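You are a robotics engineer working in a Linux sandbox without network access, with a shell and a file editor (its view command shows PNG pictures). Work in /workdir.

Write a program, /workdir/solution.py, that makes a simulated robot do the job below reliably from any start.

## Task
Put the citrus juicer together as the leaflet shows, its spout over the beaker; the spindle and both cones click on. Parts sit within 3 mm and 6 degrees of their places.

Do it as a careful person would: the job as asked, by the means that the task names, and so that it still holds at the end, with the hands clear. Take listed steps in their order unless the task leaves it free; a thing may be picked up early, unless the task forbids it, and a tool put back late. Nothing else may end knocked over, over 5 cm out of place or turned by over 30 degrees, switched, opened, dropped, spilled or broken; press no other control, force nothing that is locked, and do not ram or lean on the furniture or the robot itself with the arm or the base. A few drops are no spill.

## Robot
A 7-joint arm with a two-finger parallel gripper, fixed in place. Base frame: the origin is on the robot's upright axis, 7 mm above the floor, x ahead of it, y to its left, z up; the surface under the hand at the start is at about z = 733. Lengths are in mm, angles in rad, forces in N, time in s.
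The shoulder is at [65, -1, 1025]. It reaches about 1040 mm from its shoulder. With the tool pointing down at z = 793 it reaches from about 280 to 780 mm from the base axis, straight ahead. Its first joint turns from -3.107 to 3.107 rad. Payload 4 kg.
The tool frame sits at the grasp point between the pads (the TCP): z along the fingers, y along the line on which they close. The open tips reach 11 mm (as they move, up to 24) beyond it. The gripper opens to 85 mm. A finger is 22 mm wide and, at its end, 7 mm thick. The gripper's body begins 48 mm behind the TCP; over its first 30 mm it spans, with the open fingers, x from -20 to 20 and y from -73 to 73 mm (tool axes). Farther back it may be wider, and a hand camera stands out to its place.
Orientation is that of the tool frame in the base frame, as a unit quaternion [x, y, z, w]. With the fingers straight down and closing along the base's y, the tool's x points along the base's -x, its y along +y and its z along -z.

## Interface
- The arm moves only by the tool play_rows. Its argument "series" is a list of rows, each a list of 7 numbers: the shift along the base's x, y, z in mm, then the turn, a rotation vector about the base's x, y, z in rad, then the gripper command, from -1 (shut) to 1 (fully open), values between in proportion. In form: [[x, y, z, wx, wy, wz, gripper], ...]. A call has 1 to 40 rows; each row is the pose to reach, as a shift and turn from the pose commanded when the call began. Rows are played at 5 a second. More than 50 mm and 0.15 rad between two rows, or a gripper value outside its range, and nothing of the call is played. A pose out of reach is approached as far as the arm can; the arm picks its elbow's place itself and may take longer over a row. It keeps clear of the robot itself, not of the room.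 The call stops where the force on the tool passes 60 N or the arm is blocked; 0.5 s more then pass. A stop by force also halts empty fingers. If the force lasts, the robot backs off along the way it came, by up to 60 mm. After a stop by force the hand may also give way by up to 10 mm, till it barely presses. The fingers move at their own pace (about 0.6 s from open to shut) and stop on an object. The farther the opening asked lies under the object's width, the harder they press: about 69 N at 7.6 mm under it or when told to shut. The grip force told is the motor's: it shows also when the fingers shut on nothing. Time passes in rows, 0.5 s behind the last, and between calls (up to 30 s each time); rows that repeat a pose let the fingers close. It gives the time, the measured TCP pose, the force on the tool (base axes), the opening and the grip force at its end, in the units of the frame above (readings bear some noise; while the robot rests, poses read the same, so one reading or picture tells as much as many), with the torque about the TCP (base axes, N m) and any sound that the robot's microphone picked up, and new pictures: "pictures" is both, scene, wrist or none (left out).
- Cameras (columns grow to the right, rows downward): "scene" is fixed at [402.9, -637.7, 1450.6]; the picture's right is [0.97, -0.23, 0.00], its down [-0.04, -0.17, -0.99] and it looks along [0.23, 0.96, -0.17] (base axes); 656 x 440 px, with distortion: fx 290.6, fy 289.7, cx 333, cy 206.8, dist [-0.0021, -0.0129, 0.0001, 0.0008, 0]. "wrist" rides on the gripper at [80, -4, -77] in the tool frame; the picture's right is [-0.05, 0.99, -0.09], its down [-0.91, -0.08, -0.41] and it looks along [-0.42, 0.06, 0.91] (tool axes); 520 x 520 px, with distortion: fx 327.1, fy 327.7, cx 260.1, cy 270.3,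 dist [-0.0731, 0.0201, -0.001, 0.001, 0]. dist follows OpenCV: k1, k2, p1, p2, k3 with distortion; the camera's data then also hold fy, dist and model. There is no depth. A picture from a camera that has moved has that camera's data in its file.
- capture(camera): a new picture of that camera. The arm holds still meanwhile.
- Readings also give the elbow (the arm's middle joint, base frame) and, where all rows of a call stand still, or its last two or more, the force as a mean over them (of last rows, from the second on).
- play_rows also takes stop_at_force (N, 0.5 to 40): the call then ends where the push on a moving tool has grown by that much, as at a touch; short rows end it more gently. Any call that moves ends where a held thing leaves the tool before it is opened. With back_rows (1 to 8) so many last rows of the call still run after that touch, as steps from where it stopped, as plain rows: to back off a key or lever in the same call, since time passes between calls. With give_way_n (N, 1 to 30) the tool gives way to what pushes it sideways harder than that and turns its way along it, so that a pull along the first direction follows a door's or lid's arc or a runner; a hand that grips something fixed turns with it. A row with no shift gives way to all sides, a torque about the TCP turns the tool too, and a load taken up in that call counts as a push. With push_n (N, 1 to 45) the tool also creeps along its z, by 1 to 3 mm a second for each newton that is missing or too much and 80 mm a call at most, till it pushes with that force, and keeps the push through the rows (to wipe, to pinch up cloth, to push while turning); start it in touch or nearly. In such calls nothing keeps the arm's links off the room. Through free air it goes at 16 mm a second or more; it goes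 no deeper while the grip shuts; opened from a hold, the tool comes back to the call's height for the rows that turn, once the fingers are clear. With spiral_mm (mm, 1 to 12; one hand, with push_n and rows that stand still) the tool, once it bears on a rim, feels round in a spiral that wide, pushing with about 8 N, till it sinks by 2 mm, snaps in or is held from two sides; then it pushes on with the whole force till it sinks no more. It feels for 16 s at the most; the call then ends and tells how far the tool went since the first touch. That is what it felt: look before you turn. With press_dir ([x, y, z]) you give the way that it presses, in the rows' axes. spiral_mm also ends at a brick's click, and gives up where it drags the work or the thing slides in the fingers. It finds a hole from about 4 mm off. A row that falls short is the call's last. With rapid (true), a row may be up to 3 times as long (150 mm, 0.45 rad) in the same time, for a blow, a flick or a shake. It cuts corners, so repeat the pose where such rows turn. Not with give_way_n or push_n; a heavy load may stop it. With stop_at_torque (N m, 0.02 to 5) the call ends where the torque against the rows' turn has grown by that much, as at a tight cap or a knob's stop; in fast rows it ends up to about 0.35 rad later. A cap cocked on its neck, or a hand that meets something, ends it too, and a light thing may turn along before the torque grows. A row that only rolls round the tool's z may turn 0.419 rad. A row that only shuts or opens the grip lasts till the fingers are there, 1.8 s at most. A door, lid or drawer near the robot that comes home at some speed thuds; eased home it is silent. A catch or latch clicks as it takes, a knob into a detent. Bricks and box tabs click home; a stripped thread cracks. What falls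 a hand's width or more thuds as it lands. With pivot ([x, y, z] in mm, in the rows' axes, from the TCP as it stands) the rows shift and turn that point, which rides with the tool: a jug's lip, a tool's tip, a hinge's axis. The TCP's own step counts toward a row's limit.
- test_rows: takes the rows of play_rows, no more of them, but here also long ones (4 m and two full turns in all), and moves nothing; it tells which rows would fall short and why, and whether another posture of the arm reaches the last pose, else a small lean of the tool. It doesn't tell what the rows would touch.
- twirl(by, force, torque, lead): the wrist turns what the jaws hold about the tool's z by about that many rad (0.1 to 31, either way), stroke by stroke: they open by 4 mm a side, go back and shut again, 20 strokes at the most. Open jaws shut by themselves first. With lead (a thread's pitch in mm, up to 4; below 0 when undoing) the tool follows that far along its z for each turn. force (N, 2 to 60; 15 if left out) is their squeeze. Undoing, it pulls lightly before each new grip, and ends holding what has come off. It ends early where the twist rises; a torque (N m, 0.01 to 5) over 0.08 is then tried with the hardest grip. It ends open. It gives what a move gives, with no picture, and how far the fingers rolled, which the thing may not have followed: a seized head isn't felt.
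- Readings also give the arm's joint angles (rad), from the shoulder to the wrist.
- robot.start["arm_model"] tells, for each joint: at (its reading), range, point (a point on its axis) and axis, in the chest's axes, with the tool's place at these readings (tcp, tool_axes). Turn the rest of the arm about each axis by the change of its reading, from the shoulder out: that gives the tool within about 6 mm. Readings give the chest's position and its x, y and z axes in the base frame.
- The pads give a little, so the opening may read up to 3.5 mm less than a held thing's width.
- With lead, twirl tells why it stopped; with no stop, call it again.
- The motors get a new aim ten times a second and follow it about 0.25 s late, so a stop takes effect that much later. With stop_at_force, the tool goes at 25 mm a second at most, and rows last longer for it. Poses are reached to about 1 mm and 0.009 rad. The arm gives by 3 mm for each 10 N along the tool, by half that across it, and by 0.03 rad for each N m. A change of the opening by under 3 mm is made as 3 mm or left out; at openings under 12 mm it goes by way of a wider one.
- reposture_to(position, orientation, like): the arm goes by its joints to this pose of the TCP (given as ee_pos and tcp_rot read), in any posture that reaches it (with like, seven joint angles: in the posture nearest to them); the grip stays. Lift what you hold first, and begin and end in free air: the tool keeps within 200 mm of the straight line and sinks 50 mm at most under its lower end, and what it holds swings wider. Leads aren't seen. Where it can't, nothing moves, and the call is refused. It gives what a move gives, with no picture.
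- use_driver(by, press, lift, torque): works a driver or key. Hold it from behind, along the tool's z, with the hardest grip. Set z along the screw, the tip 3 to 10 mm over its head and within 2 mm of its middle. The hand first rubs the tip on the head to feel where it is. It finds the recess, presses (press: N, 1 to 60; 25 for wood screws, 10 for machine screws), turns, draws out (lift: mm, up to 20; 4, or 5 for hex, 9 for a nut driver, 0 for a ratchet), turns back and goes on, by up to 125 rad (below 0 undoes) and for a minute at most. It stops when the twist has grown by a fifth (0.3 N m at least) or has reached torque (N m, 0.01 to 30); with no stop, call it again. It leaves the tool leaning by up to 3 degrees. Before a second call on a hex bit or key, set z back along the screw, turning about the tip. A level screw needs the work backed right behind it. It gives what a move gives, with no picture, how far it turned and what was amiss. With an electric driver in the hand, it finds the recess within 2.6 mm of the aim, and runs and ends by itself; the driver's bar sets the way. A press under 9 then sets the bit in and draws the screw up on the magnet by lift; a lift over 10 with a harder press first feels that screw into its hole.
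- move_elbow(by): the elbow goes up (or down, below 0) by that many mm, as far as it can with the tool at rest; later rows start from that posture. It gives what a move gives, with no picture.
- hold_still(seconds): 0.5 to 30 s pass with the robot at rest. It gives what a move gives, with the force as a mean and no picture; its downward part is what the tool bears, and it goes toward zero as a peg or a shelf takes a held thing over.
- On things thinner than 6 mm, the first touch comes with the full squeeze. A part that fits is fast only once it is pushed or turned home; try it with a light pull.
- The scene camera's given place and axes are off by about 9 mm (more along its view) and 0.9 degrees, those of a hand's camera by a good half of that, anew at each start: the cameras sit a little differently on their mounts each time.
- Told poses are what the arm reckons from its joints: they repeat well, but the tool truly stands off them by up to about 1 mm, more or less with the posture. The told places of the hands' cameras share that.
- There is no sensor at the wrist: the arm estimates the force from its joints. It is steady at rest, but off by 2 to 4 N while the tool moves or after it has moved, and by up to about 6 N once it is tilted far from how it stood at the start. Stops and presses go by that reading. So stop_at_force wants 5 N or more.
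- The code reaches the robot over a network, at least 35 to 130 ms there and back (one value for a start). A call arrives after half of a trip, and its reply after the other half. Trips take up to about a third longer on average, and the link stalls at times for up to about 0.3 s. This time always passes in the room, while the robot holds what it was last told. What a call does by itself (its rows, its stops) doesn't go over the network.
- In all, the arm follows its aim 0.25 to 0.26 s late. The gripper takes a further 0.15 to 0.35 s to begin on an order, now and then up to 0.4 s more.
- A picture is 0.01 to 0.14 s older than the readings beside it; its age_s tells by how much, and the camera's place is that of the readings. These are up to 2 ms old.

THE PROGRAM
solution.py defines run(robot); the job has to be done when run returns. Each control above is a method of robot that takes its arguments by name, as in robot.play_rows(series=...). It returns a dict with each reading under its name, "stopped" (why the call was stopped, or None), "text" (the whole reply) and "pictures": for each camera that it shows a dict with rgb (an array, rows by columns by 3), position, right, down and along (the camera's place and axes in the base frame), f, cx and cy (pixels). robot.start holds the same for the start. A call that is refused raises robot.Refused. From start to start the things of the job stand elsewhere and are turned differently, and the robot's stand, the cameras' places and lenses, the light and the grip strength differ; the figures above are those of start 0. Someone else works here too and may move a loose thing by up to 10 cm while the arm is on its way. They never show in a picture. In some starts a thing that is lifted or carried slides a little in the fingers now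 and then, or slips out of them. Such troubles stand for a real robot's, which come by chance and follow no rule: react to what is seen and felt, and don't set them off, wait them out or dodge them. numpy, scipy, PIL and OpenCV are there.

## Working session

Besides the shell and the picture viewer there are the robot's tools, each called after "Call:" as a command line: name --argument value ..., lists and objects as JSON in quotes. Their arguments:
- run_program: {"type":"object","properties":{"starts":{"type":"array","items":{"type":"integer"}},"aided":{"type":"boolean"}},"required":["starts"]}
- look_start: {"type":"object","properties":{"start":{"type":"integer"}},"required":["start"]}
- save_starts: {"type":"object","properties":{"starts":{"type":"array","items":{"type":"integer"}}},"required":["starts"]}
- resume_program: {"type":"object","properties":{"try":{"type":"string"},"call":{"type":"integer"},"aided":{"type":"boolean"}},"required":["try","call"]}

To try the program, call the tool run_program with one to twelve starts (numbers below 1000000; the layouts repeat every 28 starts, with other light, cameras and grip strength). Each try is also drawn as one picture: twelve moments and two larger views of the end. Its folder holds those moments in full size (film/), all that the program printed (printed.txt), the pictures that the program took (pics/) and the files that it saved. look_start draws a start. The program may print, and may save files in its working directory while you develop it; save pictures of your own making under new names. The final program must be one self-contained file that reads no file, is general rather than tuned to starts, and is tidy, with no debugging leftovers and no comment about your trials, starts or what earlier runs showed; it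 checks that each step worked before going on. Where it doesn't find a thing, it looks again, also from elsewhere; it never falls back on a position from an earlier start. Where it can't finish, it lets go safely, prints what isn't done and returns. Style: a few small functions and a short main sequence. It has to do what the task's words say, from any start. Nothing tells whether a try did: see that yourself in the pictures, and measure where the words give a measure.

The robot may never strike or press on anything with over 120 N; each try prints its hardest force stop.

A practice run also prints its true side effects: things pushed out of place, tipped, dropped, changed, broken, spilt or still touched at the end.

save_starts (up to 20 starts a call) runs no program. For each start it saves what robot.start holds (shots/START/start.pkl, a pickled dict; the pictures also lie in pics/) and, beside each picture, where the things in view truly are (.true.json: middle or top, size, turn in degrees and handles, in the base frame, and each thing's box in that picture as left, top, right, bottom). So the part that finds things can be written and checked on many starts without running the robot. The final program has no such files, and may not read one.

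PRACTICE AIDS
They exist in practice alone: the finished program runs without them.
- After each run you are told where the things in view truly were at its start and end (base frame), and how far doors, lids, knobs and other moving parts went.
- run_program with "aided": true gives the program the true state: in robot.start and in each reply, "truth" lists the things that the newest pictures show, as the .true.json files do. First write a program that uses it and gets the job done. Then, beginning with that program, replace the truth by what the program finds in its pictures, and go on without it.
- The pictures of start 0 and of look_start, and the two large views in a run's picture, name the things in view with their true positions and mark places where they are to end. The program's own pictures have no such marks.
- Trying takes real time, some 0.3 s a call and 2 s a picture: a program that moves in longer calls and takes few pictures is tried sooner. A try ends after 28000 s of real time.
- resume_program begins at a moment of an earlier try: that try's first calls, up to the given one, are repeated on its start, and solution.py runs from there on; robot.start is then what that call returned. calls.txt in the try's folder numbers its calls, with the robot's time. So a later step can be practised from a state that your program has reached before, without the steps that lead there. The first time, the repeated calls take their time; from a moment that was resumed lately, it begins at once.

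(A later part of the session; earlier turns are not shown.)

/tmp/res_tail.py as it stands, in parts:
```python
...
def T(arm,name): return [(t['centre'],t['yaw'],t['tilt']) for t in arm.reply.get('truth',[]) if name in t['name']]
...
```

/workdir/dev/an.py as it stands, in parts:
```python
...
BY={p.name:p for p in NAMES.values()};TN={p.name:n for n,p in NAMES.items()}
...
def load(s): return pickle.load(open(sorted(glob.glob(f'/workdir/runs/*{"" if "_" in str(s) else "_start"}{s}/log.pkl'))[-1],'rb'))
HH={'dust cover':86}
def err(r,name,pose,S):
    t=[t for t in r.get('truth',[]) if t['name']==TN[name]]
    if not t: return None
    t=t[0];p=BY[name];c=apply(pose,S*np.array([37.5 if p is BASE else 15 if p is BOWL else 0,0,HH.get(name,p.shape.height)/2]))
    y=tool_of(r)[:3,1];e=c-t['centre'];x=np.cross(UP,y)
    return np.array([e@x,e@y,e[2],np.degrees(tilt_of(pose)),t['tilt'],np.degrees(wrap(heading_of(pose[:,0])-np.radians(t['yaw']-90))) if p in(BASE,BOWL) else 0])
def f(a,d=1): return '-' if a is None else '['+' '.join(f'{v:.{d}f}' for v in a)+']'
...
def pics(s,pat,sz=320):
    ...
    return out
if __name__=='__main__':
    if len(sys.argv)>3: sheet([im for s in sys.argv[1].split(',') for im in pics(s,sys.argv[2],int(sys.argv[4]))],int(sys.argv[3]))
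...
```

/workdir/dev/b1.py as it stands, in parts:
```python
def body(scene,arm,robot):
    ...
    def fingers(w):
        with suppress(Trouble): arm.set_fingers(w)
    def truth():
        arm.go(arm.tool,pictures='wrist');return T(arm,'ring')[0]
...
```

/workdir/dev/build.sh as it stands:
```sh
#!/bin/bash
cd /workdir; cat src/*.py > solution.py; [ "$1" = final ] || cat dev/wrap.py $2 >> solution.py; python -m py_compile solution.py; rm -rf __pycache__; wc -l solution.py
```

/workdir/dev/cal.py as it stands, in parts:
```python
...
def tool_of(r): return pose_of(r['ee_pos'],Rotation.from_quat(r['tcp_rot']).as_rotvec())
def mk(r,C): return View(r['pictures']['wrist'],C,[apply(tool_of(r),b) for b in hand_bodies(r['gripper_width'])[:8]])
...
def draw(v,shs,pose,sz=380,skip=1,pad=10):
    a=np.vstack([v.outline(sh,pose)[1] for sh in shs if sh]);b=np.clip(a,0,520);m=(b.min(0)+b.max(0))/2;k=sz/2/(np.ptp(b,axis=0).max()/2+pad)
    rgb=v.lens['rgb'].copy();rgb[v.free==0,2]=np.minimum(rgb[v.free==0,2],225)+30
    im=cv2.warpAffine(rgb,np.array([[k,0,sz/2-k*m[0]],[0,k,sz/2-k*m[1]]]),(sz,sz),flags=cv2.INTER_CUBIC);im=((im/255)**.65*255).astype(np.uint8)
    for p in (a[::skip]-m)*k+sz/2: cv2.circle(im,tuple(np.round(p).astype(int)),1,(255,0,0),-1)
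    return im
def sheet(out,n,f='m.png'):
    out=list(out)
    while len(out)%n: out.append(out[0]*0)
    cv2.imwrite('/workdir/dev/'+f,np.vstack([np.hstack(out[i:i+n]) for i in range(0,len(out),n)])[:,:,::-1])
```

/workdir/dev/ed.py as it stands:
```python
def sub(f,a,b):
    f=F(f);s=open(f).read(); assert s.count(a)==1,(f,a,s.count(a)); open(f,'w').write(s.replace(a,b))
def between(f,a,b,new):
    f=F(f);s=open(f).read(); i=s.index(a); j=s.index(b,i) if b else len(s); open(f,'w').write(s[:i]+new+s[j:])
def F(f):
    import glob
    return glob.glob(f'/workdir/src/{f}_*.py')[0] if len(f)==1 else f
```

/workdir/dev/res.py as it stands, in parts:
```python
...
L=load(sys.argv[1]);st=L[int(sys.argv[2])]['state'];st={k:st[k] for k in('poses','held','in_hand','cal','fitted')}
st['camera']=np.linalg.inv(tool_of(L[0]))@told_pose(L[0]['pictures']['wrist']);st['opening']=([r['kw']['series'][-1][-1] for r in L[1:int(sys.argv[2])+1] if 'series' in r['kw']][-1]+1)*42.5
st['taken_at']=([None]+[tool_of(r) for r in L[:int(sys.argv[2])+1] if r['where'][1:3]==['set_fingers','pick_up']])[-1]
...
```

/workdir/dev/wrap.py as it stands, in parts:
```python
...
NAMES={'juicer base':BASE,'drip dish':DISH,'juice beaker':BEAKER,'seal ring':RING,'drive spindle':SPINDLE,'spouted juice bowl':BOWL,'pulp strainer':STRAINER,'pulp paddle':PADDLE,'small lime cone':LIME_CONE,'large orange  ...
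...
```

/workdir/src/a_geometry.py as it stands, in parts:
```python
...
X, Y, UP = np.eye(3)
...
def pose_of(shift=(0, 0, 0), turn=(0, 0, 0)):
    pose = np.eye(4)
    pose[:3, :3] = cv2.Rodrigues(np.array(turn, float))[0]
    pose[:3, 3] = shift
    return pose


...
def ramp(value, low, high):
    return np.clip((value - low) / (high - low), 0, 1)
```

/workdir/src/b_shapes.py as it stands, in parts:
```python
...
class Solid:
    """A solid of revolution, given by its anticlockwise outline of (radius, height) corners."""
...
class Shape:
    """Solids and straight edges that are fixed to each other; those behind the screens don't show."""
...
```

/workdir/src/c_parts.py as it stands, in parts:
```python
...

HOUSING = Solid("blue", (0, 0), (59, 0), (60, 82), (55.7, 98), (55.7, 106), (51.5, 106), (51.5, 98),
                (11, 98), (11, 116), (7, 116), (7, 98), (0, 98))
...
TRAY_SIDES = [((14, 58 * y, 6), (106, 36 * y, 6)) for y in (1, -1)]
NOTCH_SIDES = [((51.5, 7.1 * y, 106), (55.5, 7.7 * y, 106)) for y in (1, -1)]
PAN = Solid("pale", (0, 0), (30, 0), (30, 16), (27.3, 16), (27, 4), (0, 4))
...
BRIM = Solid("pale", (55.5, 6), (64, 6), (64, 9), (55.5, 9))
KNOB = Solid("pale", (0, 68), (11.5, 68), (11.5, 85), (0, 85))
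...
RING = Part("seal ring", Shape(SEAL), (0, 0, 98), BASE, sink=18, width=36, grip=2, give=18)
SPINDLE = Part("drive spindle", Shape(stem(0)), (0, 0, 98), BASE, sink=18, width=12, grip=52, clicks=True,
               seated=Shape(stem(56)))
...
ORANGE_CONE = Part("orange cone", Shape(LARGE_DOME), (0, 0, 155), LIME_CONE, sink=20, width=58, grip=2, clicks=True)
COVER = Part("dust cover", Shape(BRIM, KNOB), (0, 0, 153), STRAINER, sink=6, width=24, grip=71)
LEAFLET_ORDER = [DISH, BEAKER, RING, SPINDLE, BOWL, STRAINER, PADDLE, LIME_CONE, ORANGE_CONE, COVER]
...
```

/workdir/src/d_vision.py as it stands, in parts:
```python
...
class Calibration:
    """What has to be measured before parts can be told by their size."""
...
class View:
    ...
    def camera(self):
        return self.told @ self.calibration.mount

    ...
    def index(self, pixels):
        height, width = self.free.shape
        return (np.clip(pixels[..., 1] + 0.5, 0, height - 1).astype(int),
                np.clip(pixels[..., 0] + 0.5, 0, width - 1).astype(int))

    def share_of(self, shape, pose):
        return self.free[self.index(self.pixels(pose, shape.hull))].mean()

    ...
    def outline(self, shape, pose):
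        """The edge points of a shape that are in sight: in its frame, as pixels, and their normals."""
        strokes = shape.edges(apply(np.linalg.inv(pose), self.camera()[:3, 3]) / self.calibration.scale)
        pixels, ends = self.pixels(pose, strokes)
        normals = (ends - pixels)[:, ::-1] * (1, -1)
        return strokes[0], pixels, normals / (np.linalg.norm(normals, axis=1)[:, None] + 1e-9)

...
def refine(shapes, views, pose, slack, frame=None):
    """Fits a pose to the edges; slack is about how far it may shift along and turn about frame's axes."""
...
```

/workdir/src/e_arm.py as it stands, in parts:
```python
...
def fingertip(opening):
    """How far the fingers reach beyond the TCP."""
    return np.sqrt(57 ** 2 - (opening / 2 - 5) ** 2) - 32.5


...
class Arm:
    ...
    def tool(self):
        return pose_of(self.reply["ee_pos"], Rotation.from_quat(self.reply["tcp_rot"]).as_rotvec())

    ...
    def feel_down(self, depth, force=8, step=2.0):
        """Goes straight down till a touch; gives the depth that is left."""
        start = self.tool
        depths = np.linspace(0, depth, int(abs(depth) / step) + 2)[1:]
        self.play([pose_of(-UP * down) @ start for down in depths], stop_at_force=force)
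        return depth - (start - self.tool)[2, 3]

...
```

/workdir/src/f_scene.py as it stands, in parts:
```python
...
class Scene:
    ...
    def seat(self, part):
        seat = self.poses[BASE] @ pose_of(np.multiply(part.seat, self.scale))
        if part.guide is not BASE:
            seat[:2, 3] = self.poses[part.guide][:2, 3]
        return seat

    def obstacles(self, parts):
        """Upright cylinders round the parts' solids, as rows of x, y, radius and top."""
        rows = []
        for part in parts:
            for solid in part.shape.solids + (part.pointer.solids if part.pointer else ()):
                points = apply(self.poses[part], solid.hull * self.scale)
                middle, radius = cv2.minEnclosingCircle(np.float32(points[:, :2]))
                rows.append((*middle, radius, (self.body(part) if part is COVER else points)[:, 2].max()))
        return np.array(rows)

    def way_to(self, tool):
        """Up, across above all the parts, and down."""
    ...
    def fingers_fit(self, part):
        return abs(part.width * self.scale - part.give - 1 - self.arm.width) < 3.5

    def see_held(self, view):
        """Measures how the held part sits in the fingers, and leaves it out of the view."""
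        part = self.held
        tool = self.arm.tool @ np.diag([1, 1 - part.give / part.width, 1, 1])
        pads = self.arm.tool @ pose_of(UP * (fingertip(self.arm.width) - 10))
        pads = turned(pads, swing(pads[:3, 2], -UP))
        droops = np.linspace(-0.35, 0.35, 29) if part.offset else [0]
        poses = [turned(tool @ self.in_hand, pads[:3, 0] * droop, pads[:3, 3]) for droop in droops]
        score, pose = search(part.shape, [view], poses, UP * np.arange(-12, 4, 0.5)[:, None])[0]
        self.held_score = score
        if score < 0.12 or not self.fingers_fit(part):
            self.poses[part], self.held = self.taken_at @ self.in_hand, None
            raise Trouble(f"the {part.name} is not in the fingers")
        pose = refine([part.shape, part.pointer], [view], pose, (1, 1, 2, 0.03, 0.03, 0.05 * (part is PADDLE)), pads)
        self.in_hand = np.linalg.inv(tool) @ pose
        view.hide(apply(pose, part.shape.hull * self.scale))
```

```bash
cd /workdir/dev && python - <<'E'
from an import *
L=load('015_start163');out=[]
for i,r in enumerate(L):
    print(i,r['where'][1:3],f(r['ee_pos']),f(r['ft_force'],0),r['gripper_width'],r['gripper_force'],[(t['name'][-4:],t['centre'],t['yaw'],t['tilt']) for t in r['truth'] if t['name'] in('juicer base','seal ring')] if r['pictures'] else '',(r['stopped'] or '')[:40],r['state']['held_score'])
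    if r['pictures'] and i:
        st=r['state'];v=mk(r,Calibration(*st['cal']));out.append(draw(v,[RING.shape],tool_of(r)@np.diag([1,.5,1,1])@st['in_hand'] if st['held'] else st['poses']['seal ring'],400,2,70))
sheet(out,3)
E
```

```text
0 [] [303.0 359.0 762.8] [0 1 0] 50.0 0.0   None
1 ['go', 'look'] [303.1 358.7 786.1] [-1 1 -0] 50.0 0.1 [('base', [261.0, 511.0, 797.0], 6.0, 0), ('ring', [303.0, 359.0, 744.0], 106.0, 180)]  None
2 ['go', 'pick_up'] [303.2 358.8 786.1] [-1 1 -0] 50.0 0.0   None
3 ['feel_down', 'pick_up'] [303.2 358.9 762.3] [0 1 -0] 50.0 0.1   None
4 ['set_fingers', 'pick_up'] [303.4 359.3 763.4] [0 1 2] 17.6 24.8   None
5 ['go', 'look'] [236.4 502.1 904.1] [1 2 -2] 17.6 24.3 [('base', [261.0, 511.0, 797.0], 6.0, 0), ('ring', [236.0, 502.0, 885.0], -168.0, 180)]  0.5182018493720595
6 ['go', 'body'] [257.9 548.9 882.2] [-0 1 -1] 17.6 24.9   None
7 ['feel_down', 'body'] [258.0 548.8 879.0] [1 0 -0] 17.6 24.7  stopped in row 11: the force on the tool None
8 ['set_fingers', 'fingers'] [258.1 548.8 879.0] [1 0 -0] 56.9 0.1   None
9 ['go', 'truth'] [258.0 548.8 879.0] [1 0 -0] 56.9 0.1 [('base', [261.0, 511.0, 797.0], 6.0, 0), ('ring', [257.0, 552.0, 853.0], -174.0, 143)]  NoneTraceback (most recent call last):
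  File "<stdin>", line 6, in <module>
KeyError: 'seal ring'
```

View /workdir/dev/m.png

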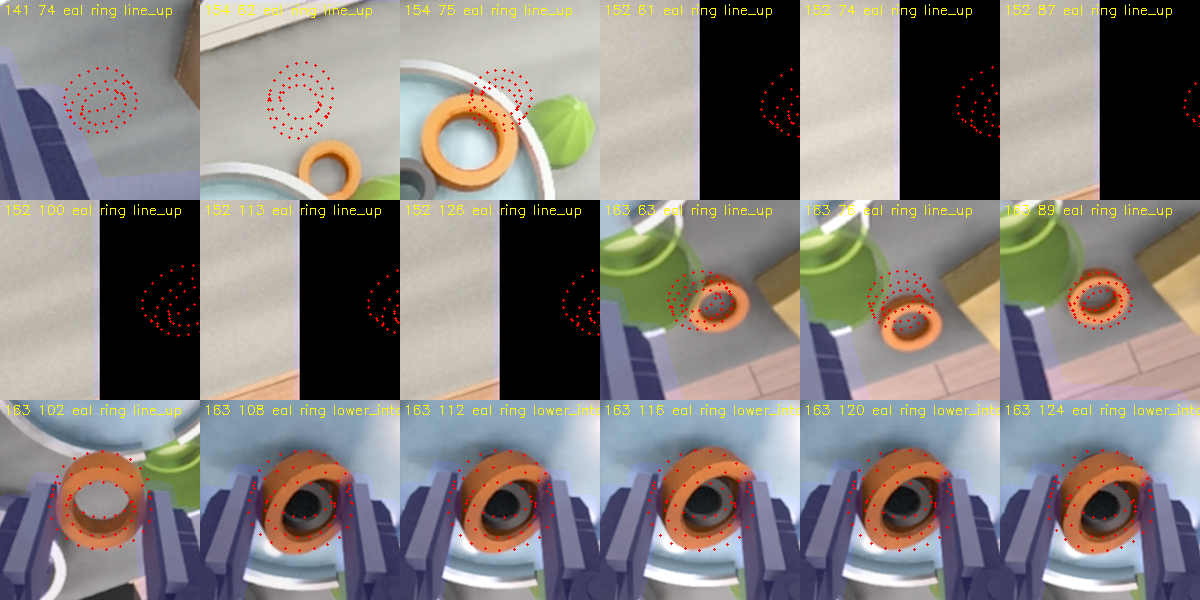

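```bash
cd /workdir/dev && cat > bias.py <<'E'
from an import *
from collections import defaultdict
D=defaultdict(list)
for fn in sorted(sum((glob.glob(f'/workdir/runs/{p}_start*/log.pkl') for p in sys.argv[1].split(',')),[])):
    L=pickle.load(open(fn,'rb'));T={}
    for r in L[:16]: T.update({t['name']:t for t in r['truth']})
    k={'juicer base':(315,2),'pulp strainer':(132,1),'dust cover':(128,1),'pulp paddle':(100,1)}
    St=sum(sum(T[n]['size'][:c]) for n,(v,c) in k.items() if n in T)/sum(v for n,(v,c) in k.items() if n in T)
    zt=np.mean([T[n]['centre'][2]-HH.get(p.name,p.shape.height)/2*St for n,p in NAMES.items() if n in T and p is not SPINDLE])
    M,S,z=L[-1]['state']['cal'];print(fn[14:26],f'S {S:.3f} dS {100*(S/St-1):.2f}% dz {z-zt:.1f}',f(M[:3,3]),f(Rotation.from_matrix(M[:3,:3]).as_rotvec(degrees=True),2))
    for r in L:
        st=r.get('state')
        if not r.get('pictures') or not r['part']: continue
        if 'pick_up' in r['where'] and r['part'] in st['poses']: D['pick',r['part']].append(err(r,r['part'],st['poses'][r['part']],S))
        if 'line_up' in r['where'] and st['held']:
            D['held',r['part']].append(err(r,st['held'],tool_of(r)@st['in_hand'],S));g=BY[st['held']].guide.name;D['guide',g].append(err(r,g,st['poses'][g],S))
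        if st['checked']: D['chk',r['part']].append(err(r,r['part'],st['checked'][-2],S))
for k,v in sorted(D.items()):
    v=np.array([x[:3] for x in v if x is not None and abs(x[:3]).max()<4])
    if len(v)>1: print(*k,len(v),f(v.mean(0)),f(v.std(0)))
E
python bias.py 011,013
```

```text
011_start114 S 0.941 dS 0.34% dz -1.1 [0.8 -0.6 7.3] [-0.35 0.37 0.02]
011_start120 S 1.000 dS -4.53% dz 7.2 [0.0 0.0 0.0] [0.00 0.00 0.00]
011_start125 S 0.975 dS 0.52% dz -0.8 [0.8 2.2 -3.4] [-0.05 0.21 0.25]
011_start136 S 0.969 dS 0.58% dz -1.0 [-0.0 -3.5 -0.6] [0.21 -0.07 0.05]
013_start141 S 1.073 dS 0.04% dz -1.0 [-3.9 -1.5 10.0] [-0.04 0.54 0.17]
013_start148 S 1.052 dS 0.40% dz -0.9 [1.0 -1.9 1.5] [0.03 0.19 0.49]
013_start152 S 1.019 dS 0.23% dz -0.3 [4.4 -0.3 4.3] [-0.02 -0.03 0.18]
013_start153 S 0.975 dS 0.48% dz -0.9 [-3.7 -1.0 -0.4] [-0.34 -0.05 0.20]
013_start154 S 1.073 dS 0.31% dz -0.7 [-3.0 -4.4 -3.8] [0.09 -0.35 -0.02]
013_start163 S 0.999 dS 0.39% dz -1.1 [0.4 -3.3 9.0] [-0.05 -0.03 0.19]
chk drip dish 6 [-0.4 0.1 -0.3] [0.6 0.8 1.9]
chk drive spindle 3 [0.3 0.1 -1.1] [0.1 0.3 1.6]
chk dust cover 2 [0.4 1.0 2.2] [0.1 0.0 0.0]
chk juice beaker 7 [-0.4 0.1 -2.1] [0.4 0.7 0.8]
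chk juice bowl 3 [-0.2 0.1 -0.8] [0.4 0.1 0.0]
chk lime cone 2 [0.1 0.0 0.2] [0.1 0.4 0.3]
chk orange cone 2 [-0.4 -0.2 -1.2] [0.2 0.0 0.5]
chk pulp paddle 2 [-0.3 -0.3 -1.5] [0.5 0.3 0.1]
chk pulp strainer 3 [-0.0 -0.0 -1.2] [0.2 0.3 0.5]
guide drip dish 7 [-0.5 0.2 -1.5] [0.8 0.5 0.4]
guide drive spindle 4 [1.0 0.1 -0.9] [0.4 0.3 0.1]
guide juice bowl 3 [-0.4 0.1 -1.4] [0.9 0.5 1.2]
guide juicer base 19 [-0.0 0.0 -0.9] [0.5 0.7 0.2]
guide lime cone 2 [-0.1 0.4 -0.1] [0.4 0.0 0.1]
guide pulp strainer 2 [-0.1 0.5 -1.4] [0.3 0.1 0.1]
held drip dish 9 [-0.5 -0.3 -1.0] [0.5 0.6 0.4]
held drive spindle 3 [0.3 0.3 0.7] [0.2 0.2 1.1]
held juice beaker 7 [-0.7 -0.1 -0.4] [0.6 0.3 0.2]
held juice bowl 3 [-0.5 0.1 -0.3] [0.2 0.5 0.2]
held lime cone 2 [-0.1 0.4 0.1] [0.4 0.4 0.0]
held orange cone 2 [0.2 -0.0 0.1] [0.1 0.1 0.1]
held pulp paddle 2 [0.0 0.0 -0.1] [0.2 0.1 0.3]
held pulp strainer 3 [-0.3 0.0 -0.5] [0.2 0.4 0.1]
held seal ring 2 [-0.9 0.0 -0.8] [0.1 0.1 0.2]
pick drip dish 12 [0.1 -0.2 -0.9] [0.8 0.7 0.3]
pick drive spindle 4 [0.8 0.0 -0.9] [0.3 0.3 0.0]
pick dust cover 3 [0.4 0.5 0.1] [1.1 0.5 1.5]
pick juice beaker 8 [-0.6 0.1 -0.6] [0.6 0.5 0.2]
pick juice bowl 3 [-0.7 -0.0 -0.8] [0.2 0.3 0.3]
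pick lime cone 2 [-0.1 0.3 -1.1] [0.2 0.5 0.2]
pick orange cone 2 [-0.4 -0.0 -0.6] [0.1 0.2 0.0]
pick pulp paddle 2 [-0.8 -0.1 -0.8] [0.4 0.1 0.1]
pick pulp strainer 3 [-0.5 -0.1 -1.2] [0.0 0.5 0.1]
pick seal ring 19 [-0.7 0.2 -0.7] [0.7 0.6 0.3]
```

```bash
cd /workdir/dev && python an.py 153 'dish (pick_up/(set|look)|line_up)' | cut -c1-200 | head -7; python an.py 148 '(cover|spindle) (pick_up/(set)|line_up|lower|let_go|find_on_j.*look$)' | cut -c1-200 | head -42; python - <<'E'
from an import *
o=pics(153,'dish .*(pick_up|line_up)',-300)[:2]+pics(148,'spindle .*(pick_up|line_up)',300)[-2:]+pics(148,'cover .*line_up',300)[:1]+pics(148,'cover .*find_on_j',300)[:3]
sheet(o,4)
E
```

```text
# 153
23 rip dish pick_up/look [288.4 317.8 790.3] [-3 -2 0] w73.2/0 err [-0.4 0.4 -0.9 0.0 0.0 0.0]
26 rip dish pick_up/set_fingers [288.6 317.3 766.7] [-2 -0 1] w58.0/69
27 rip dish line_up/look [533.9 392.4 905.1] [-3 2 0] w58.0/69 err [-129.4 221.8 -138.9 0.0 0.0 0.0]
45 rip dish pick_up/look [529.5 404.1 790.9] [-2 -1 1] w72.4/0 err [0.2 -0.3 -0.9 0.0 0.0 0.0]
48 rip dish pick_up/set_fingers [530.0 404.3 766.8] [-4 1 2] w58.3/69
49 rip dish line_up/look [534.1 392.5 904.6] [-3 1 0] w58.3/70 err [-11.7 -3.8 -138.9 0.0 0.0 0.0]
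# 148
90  spindle pick_up/set_fingers [389.1 -392.5 815.6] [0 0 -1] w12.5/61
91  spindle line_up/look [388.8 -392.5 909.9] [0 -0 0] w0.0/49 held [1.1 0.3 93.4 0.0 0.0 0.0] 0.00 guide [0.3 0.3 -1.0 0.0 0.0 -0.2] stopped in row 5: the held thing left the tool; the commanded pose
104  spindle pick_up/set_fingers [389.2 -391.9 815.1] [0 -1 0] w12.0/60
105  spindle line_up/look [424.9 -224.2 958.3] [2 0 0] w12.0/61 held [0.2 0.4 0.5 1.7 0.0 0.0] 0.44 guide [0.0 0.4 -1.0 0.0 0.0 -0.2]
106  spindle lower_into_seat [460.3 -249.6 957.3] [-2 -1 -0] w12.0/60
107  spindle lower_into_seat/feel_down [460.5 -250.4 937.9] [-1 -1 -0] w12.0/61
108  spindle lower_into_seat [460.1 -249.7 940.4] [-1 -1 -0] w12.0/60
109  spindle lower_into_seat/feel_down [460.1 -249.8 929.8] [-2 -3 1] w12.0/60 stopped in row 11: touch
110  spindle lower_into_seat/feel_down [460.1 -249.7 929.9] [0 -2 -0] w12.0/60 stopped in row 5: touch
111  spindle lower_into_seat/look [460.1 -249.7 929.9] [0 -2 -0] w12.0/60 held [-0.2 -0.5 -1.3 0.2 1.0 0.0] 0.28 guide [0.0 0.4 -1.0 0.0 0.0 -0.2]
112  spindle lower_into_seat [461.6 -249.5 933.0] [0 -2 -0] w12.0/61
113  spindle lower_into_seat/feel_down [461.3 -249.3 931.2] [-0 -1 0] w12.0/60 stopped in row 5: touch
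114  spindle lower_into_seat/feel_down [461.1 -249.2 931.0] [-0 -1 0] w12.0/61 stopped in row 5: touch
115  spindle lower_into_seat/look [461.2 -249.3 931.0] [-0 -1 0] w12.0/61 held [0.2 -0.0 -1.3 0.4 1.0 0.0] 0.31 guide [0.0 0.4 -1.0 0.0 0.0 -0.2]
116  spindle lower_into_seat [459.3 -250.4 934.1] [-0 -2 0] w12.0/60
117  spindle lower_into_seat/feel_down [460.0 -250.3 930.2] [-0 -2 1] w12.0/61 stopped in row 7: touch
118  spindle lower_into_seat/feel_down [459.9 -250.1 915.0] [0 0 1] w12.0/61 stopped in row 15: touch
119  spindle let_go/set_fingers [459.9 -250.1 915.0] [0 0 0] w27.5/0
120  spindle let_go [459.2 -249.9 987.3] [1 -1 0] w27.5/0
121  spindle find_on_juicer/look_round/look_down/look [466.3 -201.7 986.3] [1 -2 0] w85.2/0 err [-0.6 -0.1 -1.3 0.5 0.0 0.0]
122  spindle find_on_juicer/look_round/look_down/look [380.4 -194.9 986.6] [1 -0 2] w85.2/0 err [-0.6 -0.0 -1.3 0.5 0.0 0.0]
123  spindle find_on_juicer/look_round/look_down/look [424.5 -269.4 987.8] [-1 -1 2] w85.2/0 chk 0.55/0.54 [0.2 -0.3 -0.6] [0.1 -0.1 -2.4 0.2 0.0 0.0]
253 st cover pick_up/set_fingers [572.0 -527.1 832.2] [2 1 1] w26.0/61
254 st cover line_up/look [393.9 -201.6 1073.1] [1 0 0] w26.0/61 held [-0.4 0.3 -4.8 0.9 1.0 0.0] 0.17 guide [-0.4 0.4 -1.5 0.0 0.0 0.0]
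255 st cover lower_into_seat [457.5 -249.0 1077.5] [1 -1 0] w26.0/60
256 st cover lower_into_seat/feel_down [457.4 -249.3 1009.1] [1 1 -0] w26.0/61
257 st cover lower_into_seat [458.0 -248.5 1012.0] [1 1 -0] w26.0/61
258 st cover lower_into_seat/feel_down [457.7 -248.1 992.6] [3 1 2] w26.0/61 stopped in row 16: touch
259 st cover let_go/set_fingers [457.9 -248.2 992.5] [4 1 1] w42.5/0
260 st cover let_go [457.6 -248.1 1043.2] [2 2 0] w42.5/0
261 st cover find_on_juicer/look_round/look_down/look [466.3 -201.9 1042.8] [-1 -0 0] w85.2/0 err [-0.3 0.2 -4.2 0.4 0.0 0.0]
262 st cover find_on_juicer/look_round/look_down/look [381.4 -194.7 1042.9] [2 -2 -1] w85.2/0 err [-0.3 0.2 -4.2 0.4 0.0 0.0]
263 st cover find_on_juicer/look_round/look_down/look [424.1 -270.3 1042.7] [1 1 -0] w85.2/0 chk 0.59/0.61 [-0.5 -1.5 2.1] [0.3 1.0 2.2 1.1 0.0 0.0]
275 st cover pick_up/set_fingers [463.6 -250.7 993.4] [-0 -1 1] w26.0/61
276 st cover line_up/look [397.3 -204.6 1072.3] [2 -0 0] w26.0/60 err [82.1 -0.4 -76.8 1.1 1.0 0.0]
288 st cover pick_up/set_fingers [460.1 -224.1 994.7] [-0 -1 2] w0.0/48
300 st cover pick_up/set_fingers [488.4 -261.8 993.5] [2 0 1] w0.0/45
321 st cover pick_up/set_fingers [488.3 -261.1 993.0] [1 -0 1] w0.0/49
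```

View /workdir/dev/m.png

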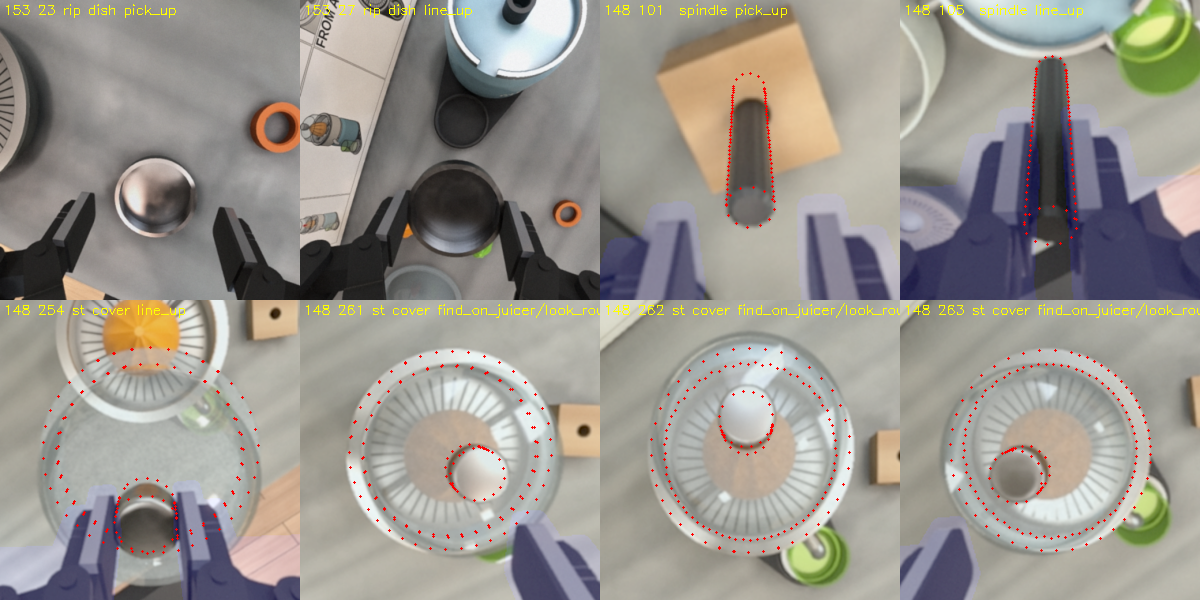

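```bash
cd /workdir/dev && cat > cov.py <<'E'
from an import *
o=[]
SH=Shape(Solid("pale",(0,6),(64,6),(64,68),(0,68)),KNOB,Solid("pale",(0,0),(55,0),(55,6),(0,6)));SH.screens=(KNOB,)
if len(sys.argv)>1: SH=COVER.shape
for s in (148,'011_start136',152,153):
    L=load(s);C=Calibration(*L[-1]['state']['cal']);c=[]
    for i,r in enumerate(L):
        if not r.get('pictures') or not i: continue
        t=[t for t in r['truth'] if t['name']=='dust cover']
        if not t: continue
        v=mk(r,C);P=pose_of(np.array(t[0]['centre'])-UP*43*C.scale);d=v.camera()[:3,3]-P[:3,3]
        if v.share_of(SH,P)>0.75 and P[2,3]<C.table+9: c.append((np.linalg.norm(d),np.hypot(*d[:2])/d[2],v,P,t[0]['size']))
    print(s,C.scale,c[0][4])
    for e in ([min(c,key=lambda e:e[0])] if s in(148,'011_start136') else [])+[max(c,key=lambda e:e[1]/e[0])]: o.append(draw(e[2],[SH],e[3],400,7,6))
sheet(o,3)
E
python cov.py
```

```text
148 1.051590159541721 [134.0, 134.0, 90.0]
011_start136 0.9685252045342475 [123.0, 123.0, 83.0]
152 1.0186711158527968 [130.0, 130.0, 87.0]
153 0.9750536821187153 [124.0, 124.0, 84.0]
```

View /workdir/dev/m.png

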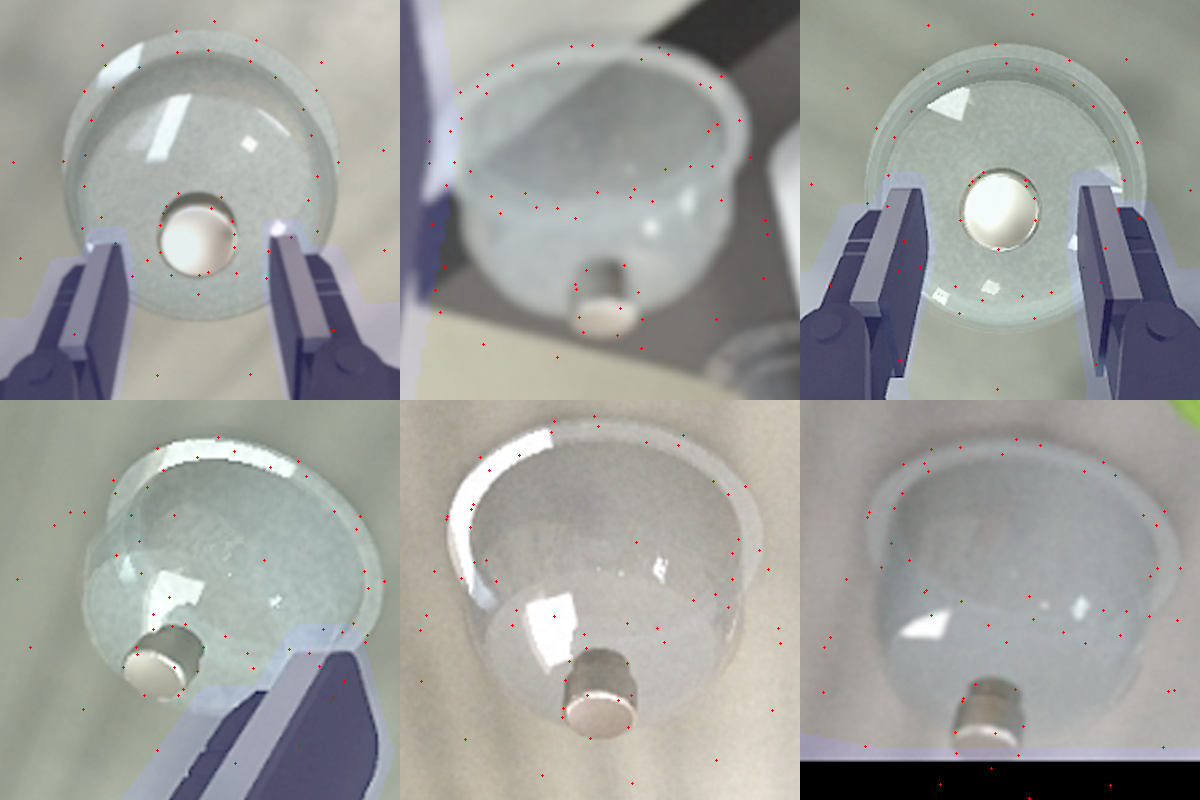

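```bash
cd /workdir/dev && python - <<'E'
from ed import *
between('c','HOUSING =','TRAY =','''HOUSING = Solid("blue", (0, -0.9), (59.2, -0.9), (60.2, 81.4), (55.9, 97.4), (55.9, 105.5), (51.7, 105.5),
                (51.7, 97.4), (11, 97.4), (11, 115.5), (7, 115.5), (7, 97.4), (0, 97.4))
''')
sub('c','((51.5, 7.1 * y, 106), (55.5, 7.7 * y, 106))','((51.7, 7.1 * y, 105.5), (55.7, 7.7 * y, 105.5))')
E
cat > fitm.py <<'E'
from an import *
def collect(name,runs='011,013',near=330,per=6,loose=True):
    p=NAMES[name];out=[]
    for fn in sorted(sum((glob.glob(f'/workdir/runs/{q}_start*/log.pkl') for q in runs.split(',')),[])):
        L=pickle.load(open(fn,'rb'));M,S,z=L[-1]['state']['cal']
        if S==1: continue
        C=Calibration(M,S/1.0035,z+.9) if fn[14:17]<'016' else Calibration(M,S,z);c=[]
        for i,r in enumerate(L):
            t=[t for t in r['truth'] if t['name']==name] if r.get('pictures') and i else 0
            if not t or t[0]['tilt']>0: continue
            P=pose_of(np.array(t[0]['centre'])-UP*HH.get(p.name,p.shape.height)/2*C.scale)
            if abs(P[2,3]-C.table)<2: P[2,3]=C.table
            d=np.linalg.norm(r['pictures']['wrist']['position']-P[:3,3])
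            if d<near: c.append((d,i,r,P))
        n=0;seen=[]
        for d,i,r,P in sorted(c,key=lambda e:e[:2]):
            if any(abs(d-x)<4 for x in seen) or n>=per: continue
            v=mk(r,C)
            if v.share_of(p.shape,P)>0.45: out.append((v,P));n+=1;seen.append(d)
    return out
def resp(sh,D):
    s=0
    for v,P in D:
        pts,px,n=v.outline(sh,P);m=np.float32(px[None]);fl=cv2.remap(np.float32(np.dstack([v.edge_field.real,v.edge_field.imag])),m,None,cv2.INTER_LINEAR)[0]@(1,1j)
        a,b=(cv2.remap(v.image,np.float32(m+k*n),None,cv2.INTER_LINEAR)[0] for k in(.5,-.5));g=np.linalg.norm(a-b,axis=1)
        w=v.free[v.index(px)];s+=(((fl*(n@(1,-1j))**2).real+np.sqrt(g)/4)*w).sum()/(w.sum()+15)
    return s/len(D)
def tune(make,x,D,steps=(2,1,.5),repose=True):
    x=np.array(x,float)
    for st in steps:
        if repose and st<2: D[:]=[(v,refine([make(x)],[v],P,(.5,.5,0,0,0,0))) for v,P in D]
        best=resp(make(x),D)
        for _ in range(2):
            for k in range(len(x)):
                for sg in(1,-1):
                    while True:
                        y=x.copy();y[k]+=sg*st;s=resp(make(y),D)
                        if s<=best+1e-4: break
                        x,best=y,s
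        print(st,round(best,3),x)
    return x
if __name__=='__main__':
    D=collect('dust cover',near=380);print(len(D))
    mk_=lambda x:Shape(Solid("pale",(0,x[1]-3),(x[0],x[1]-3),(x[0],x[1]),(x[2],x[1]),(x[3],x[4]),(x[5],x[6]),(0,x[8])),Solid("pale",(0,x[8]),(x[7],x[8]),(x[7],x[9]),(0,x[9])))
    x=tune(mk_,[64,9,55.5,53,42,38,60,11.5,68,85],D)
    sheet([draw(v,[mk_(x)],P,300,4,6) for v,P in sorted(D,key=lambda e:np.linalg.norm(e[0].told[:3,3]-e[1][:3,3]))[:24:2]],4)
E
time python fitm.py
```

```text
21
2 1.736 [64.   9.  55.5 53.  44.  40.  60.  11.5 68.  83. ]
1 1.81 [64.  10.  55.5 53.  45.  40.  60.  11.5 68.  84. ]
0.5 1.845 [64.  10.  56.  52.5 46.5 40.5 60.  11.5 68.5 84. ]
real	0m10.679s
user	0m10.115s
sys	0m0.638s
```

View /workdir/dev/m.png

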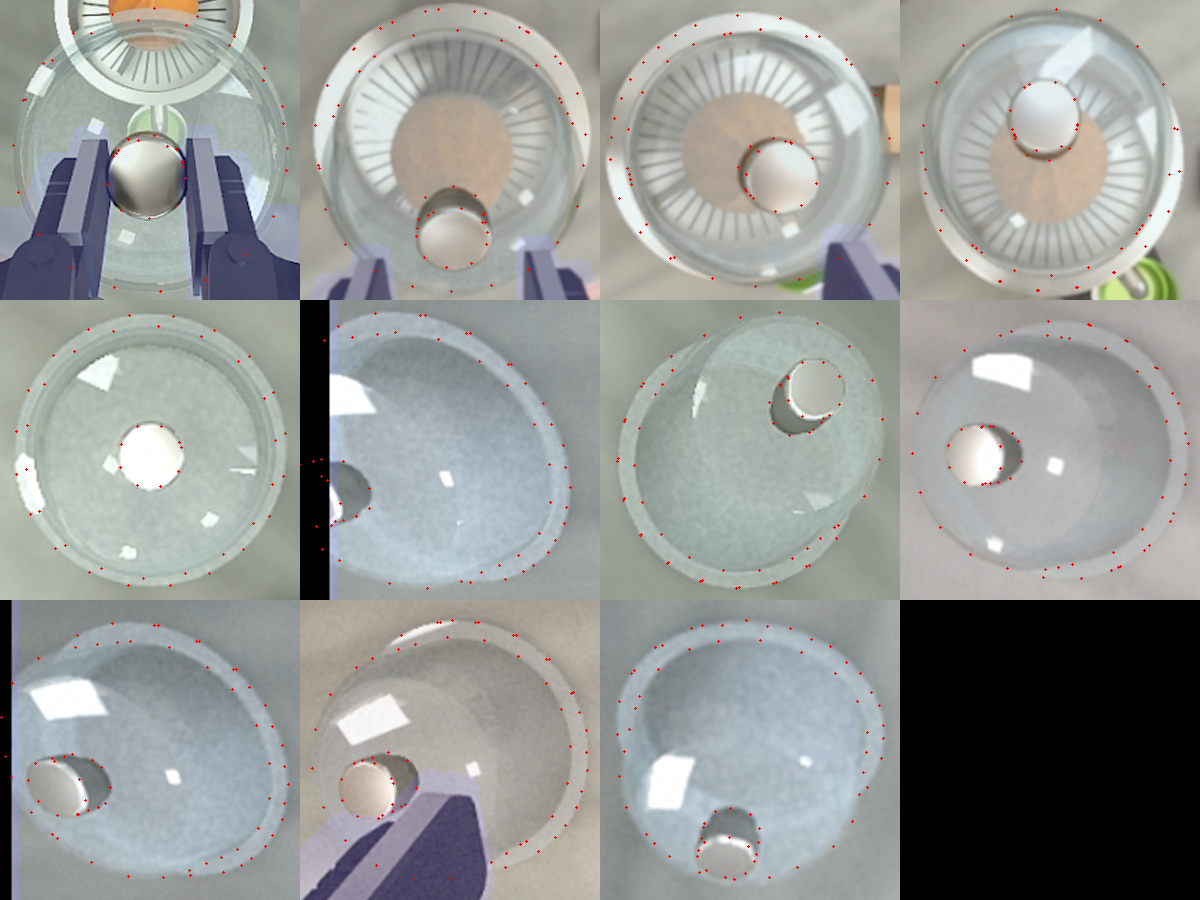

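```bash
cd /workdir/dev && cat > fit2.py <<'E'
from fitm import *
o=[]
def go(name,mk_,x,near=330):
    D=collect(name,near=near);print(name,len(D));x=tune(mk_,x,D,(1,.5,.25))
    D.sort(key=lambda e:np.linalg.norm(e[0].told[:3,3]-e[1][:3,3]));o.extend(draw(v,[mk_(x)],P,240,3,8) for v,P in D[::len(D)//5][:5])
go('drip dish',lambda x:Shape(Solid("pale",(0,0),(x[0],0),(x[1],x[2]),(x[3],x[2]),(x[4],x[5]),(0,x[5]))),[30,30,16,27.3,27,4])
go('juice beaker',lambda x:Shape(Solid("pale",(0,x[6]),(x[0],x[6]),(x[1],x[2]),(x[3],x[2]),(x[4],x[5]),(0,x[5]))),[23.8,27,66,25,22,4,0])
go('drive spindle',lambda x:Shape(Solid("pale",(0,40),(x[0],40),(x[0],x[1]),(0,x[1]))),[6,82],260)
go('seal ring',lambda x:Shape(Solid("pale",(x[0],x[3]),(x[1],x[3]),(x[1],x[2]),(x[4],x[2]))),[12,18,10,0,12],260)
sheet(o,5)
E
time python fit2.py
```

```text
drip dish 44
1 1.899 [30.  30.  16.  27.3 27.   4. ]
0.5 1.988 [30.  30.  16.  26.8 27.   3.5]
0.25 2.009 [29.75 30.   16.   26.8  27.    3.5 ]
juice beaker 38
1 1.51 [23.8 27.  66.  24.  22.   3.   0. ]
0.5 1.599 [23.8 27.  66.  24.5 22.   3.   0. ]
0.25 1.62 [24.05 27.   66.   24.5  22.    3.    0.75]
drive spindle 21
1 1.223 [ 6. 81.]
0.5 1.238 [ 6. 81.]
0.25 1.247 [ 6. 81.]
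seal ring 21
1 1.975 [12. 18. 10.  1. 12.]
0.5 2.024 [12.  18.   9.5  1.  11.5]
0.25 2.032 [11.75 18.    9.75  1.25 11.75]
real	0m24.820s
user	0m24.122s
sys	0m0.800s
```

View /workdir/dev/m.png

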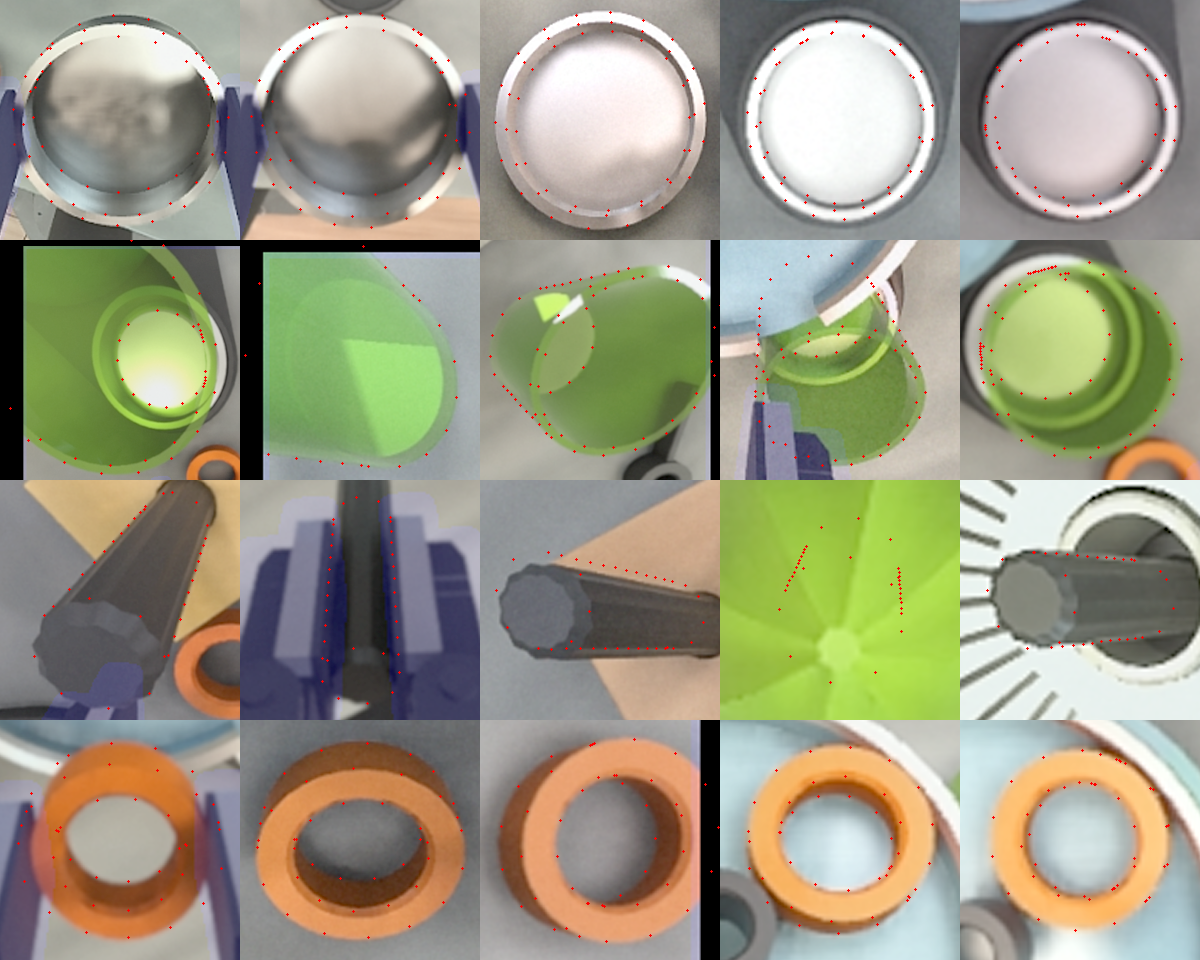

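```bash
cd /workdir/dev && python - <<'E'
from ed import *
between('c','PAN =','BLOCK =','''PAN = Solid("metal", (0, 0), (29.8, 0), (30, 16), (26.8, 16), (26.8, 3.5), (0, 3.5))
CUP = Solid("green", (0, 0.5), (24, 0.5), (27, 66), (24.5, 66), (22, 3), (0, 3))
SEAL = Solid("orange", (11.8, 0.8), (18, 0.8), (18, 9.8), (11.8, 9.8))
''')
between('c','BRIM =','BASE =','''BELL = Solid("pale", (0, 8), (64, 8), (64, 10), (56, 10), (52.5, 46.5), (40.5, 60), (0, 68.5))
KNOB = Solid("metal", (0, 68.5), (11.7, 68.5), (11.7, 84), (0, 84))


def stem(above):
    return Solid("black", (0, above), (6, above), (6, 81), (0, 81))


''')
sub('c','Shape(BRIM, KNOB)','Shape(BELL, KNOB)')
sub('d','''                        "pale":''','''                        "metal": ramp(abs(red - blue), 0.55, 0.3),
                        "pale":''')
sub('f','(self.body(part) if part is COVER else points)[:, 2].max()','points[:, 2].max()')
sub('f','if score < 0.12 or not self.fingers_fit(part):','if not self.fingers_fit(part):')
sub('an.py',"HH={'dust cover':86}","HH={'dust cover':86,'drive spindle':82,'seal ring':10,'juicer base':116}")
sub('res.py',"st['camera']=np","M,S,z=st['cal']\nif sys.argv[1]<'016':\n    st['cal']=M,S/1.0035,z+.9;st['poses']={n:pose_of(UP*.9)@q for n,q in st['poses'].items()}\nst['camera']=np")
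from an import *
L=load('015_start163');out=[]
for i,r in list(enumerate(L))[9:]:
    print(i,r['where'][1:3],f(r['ee_pos']),f(r['ft_force'],0),r['gripper_width'],r['gripper_force'],(r['stopped'] or '')[:60])
sheet([cv2.resize(L[i]['pictures']['wrist']['rgb'][200:440,140:380],(400,400),interpolation=cv2.INTER_CUBIC) for i in (5,9)]+[cv2.resize(load('014_start163')[6]['pictures']['wrist']['rgb'][200:440,140:380],(400,400),interpolation=cv2.INTER_CUBIC)],3)
E
```

```text
9 ['go', 'truth'] [258.0 548.8 879.0] [1 0 -0] 56.9 0.1 
10 ['go', 'body'] [256.6 551.5 871.2] [0 0 -0] 56.9 0.1 
11 ['set_fingers', 'fingers'] [254.5 552.5 875.6] [-4 -0 4] 27.2 20.2 
12 ['feel_down', 'body'] [253.0 552.0 879.7] [-1 0 -0] 15.1 25.0 stopped in row 4: the held thing left the tool; the commande
```

View /workdir/dev/m.png

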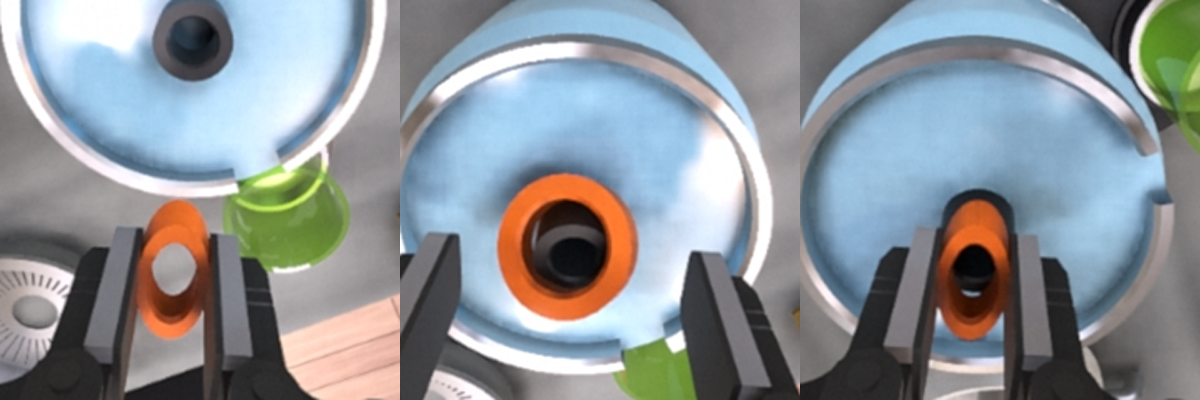

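```bash
cd /workdir/dev && python - <<'E'
from ed import *
between('b1.py',"                arm.go(pose_of(np.array(c)-UP*6","                arm.go(*scene.way_to(pose_of(UP*6)@home",'''                for _ in range(3):
                    if np.linalg.norm(c[:2]-seat[:2,3])>8: tool[:2,3]=c[:2]
                    tool[2,3]=c[2]-4+fingertip(30);arm.go(tool);fingers(36*S-7)
                    with suppress(Trouble): arm.feel_down(c[2]-seat[2,3]-32,force=15,step=3)
                    fingers(0)
                    if arm.width>10: break
                    fingers(56);c,_,t=truth();out.append('miss')
''')
E
python res.py 013_start163 100 b1.py
```

```text
1040 solution.py
```

Call:
resume_program --try "013_start163" --call 100 --aided true

```text
start 163: the program ran to its end; ended at 405 s after 23 calls; force stops 0; side effects: juicer seal is still touched; picture: runs/016_start163/film.png
truly, at the start (base frame, mm): juicer base middle [261.0, 511.0, 797.0], turned 6.0 degrees; drip dish middle [252.0, 662.0, 747.0], turned -114.0 degrees; juice beaker middle [346.0, 691.0, 772.0], turned -94.0 degrees; seal ring middle [297.0, 374.0, 744.0], turned -153.0 degrees; spouted juice bowl middle [67.0, 576.0, 768.0], turned -16.0 degrees; pulp strainer middle [83.0, 382.0, 752.0], turned 85.0 degrees; pulp paddle middle [440.0, 461.0, 746.0], turned -100.0 degrees; dust cover middle [581.0, 610.0, 782.0], turned 135.0 degrees; drive spindle middle [363.0, 364.0, 784.0], turned 92.0 degrees; small lime cone middle [435.0, 628.0, 760.0], turned -115.0 degrees; large orange cone middle [588.0, 470.0, 767.0], turned -111.0 degrees; spindle block middle [363.0, 364.0, 753.0], turned 23.0 degrees; pizza box inner wall middle [-186.0, 423.0, 741.0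], turned to 0.0 degrees (shut 90.0, open 0.0); pizza box wall top middle [-213.0, 420.0, 741.0], turned to -0.0 degrees (shut 90.0, open 0.0); pizza box front wall middle [-240.0, 416.0, 741.0], turned to -0.0 degrees (shut 90.0, open 0.0); pizza box left front ear middle [-225.0, 307.0, 741.0], turned to -0.0 degrees (shut 90.0, open 0.0)
truly, at the end (base frame, mm): juicer base middle [274.0, 510.0, 797.0], turned 15.0 degrees; drip dish middle [290.0, 452.0, 754.0], turned 43.0 degrees; juice beaker middle [289.0, 454.0, 783.0], turned -90.0 degrees; seal ring middle [279.0, 299.0, 769.0], turned 117.0 degrees; spouted juice bowl middle [67.0, 576.0, 768.0], turned -16.0 degrees; pulp strainer middle [83.0, 382.0, 752.0], turned 85.0 degrees; pulp paddle middle [440.0, 461.0, 746.0], turned -100.0 degrees; dust cover middle [581.0, 610.0, 782.0], turned 135.0 degrees; drive spindle middle [363.0, 364.0, 784.0], turned 92.0 degrees; small lime cone middle [435.0, 628.0, 760.0], turned -115.0 degrees; large orange cone middle [588.0, 470.0, 767.0], turned -111.0 degrees; spindle block middle [363.0, 364.0, 753.0], turned 23.0 degrees
truly, parts that move: pizza box inner wall turns from 90 (shut) to 0 (open) degrees: 0 at the start, 0 to 0 on the way, 0 at the end; pizza box wall top turns from 90 (shut) to 0 (open) degrees: -0 at the start, -0 to -0 on the way, -0 at the end; pizza box front wall turns from 90 (shut) to 0 (open) degrees: -0 at the start, -0 to -0 on the way, -0 at the end; pizza box left front ear turns from 90 (shut) to 0 (open) degrees: -0 at the start, -0 to -0 on the way, -0 at the end
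0 ['(-0.0,-0.0):10/38'] the seal ring is not where it was
calls 24 real 52 cpu 1
```

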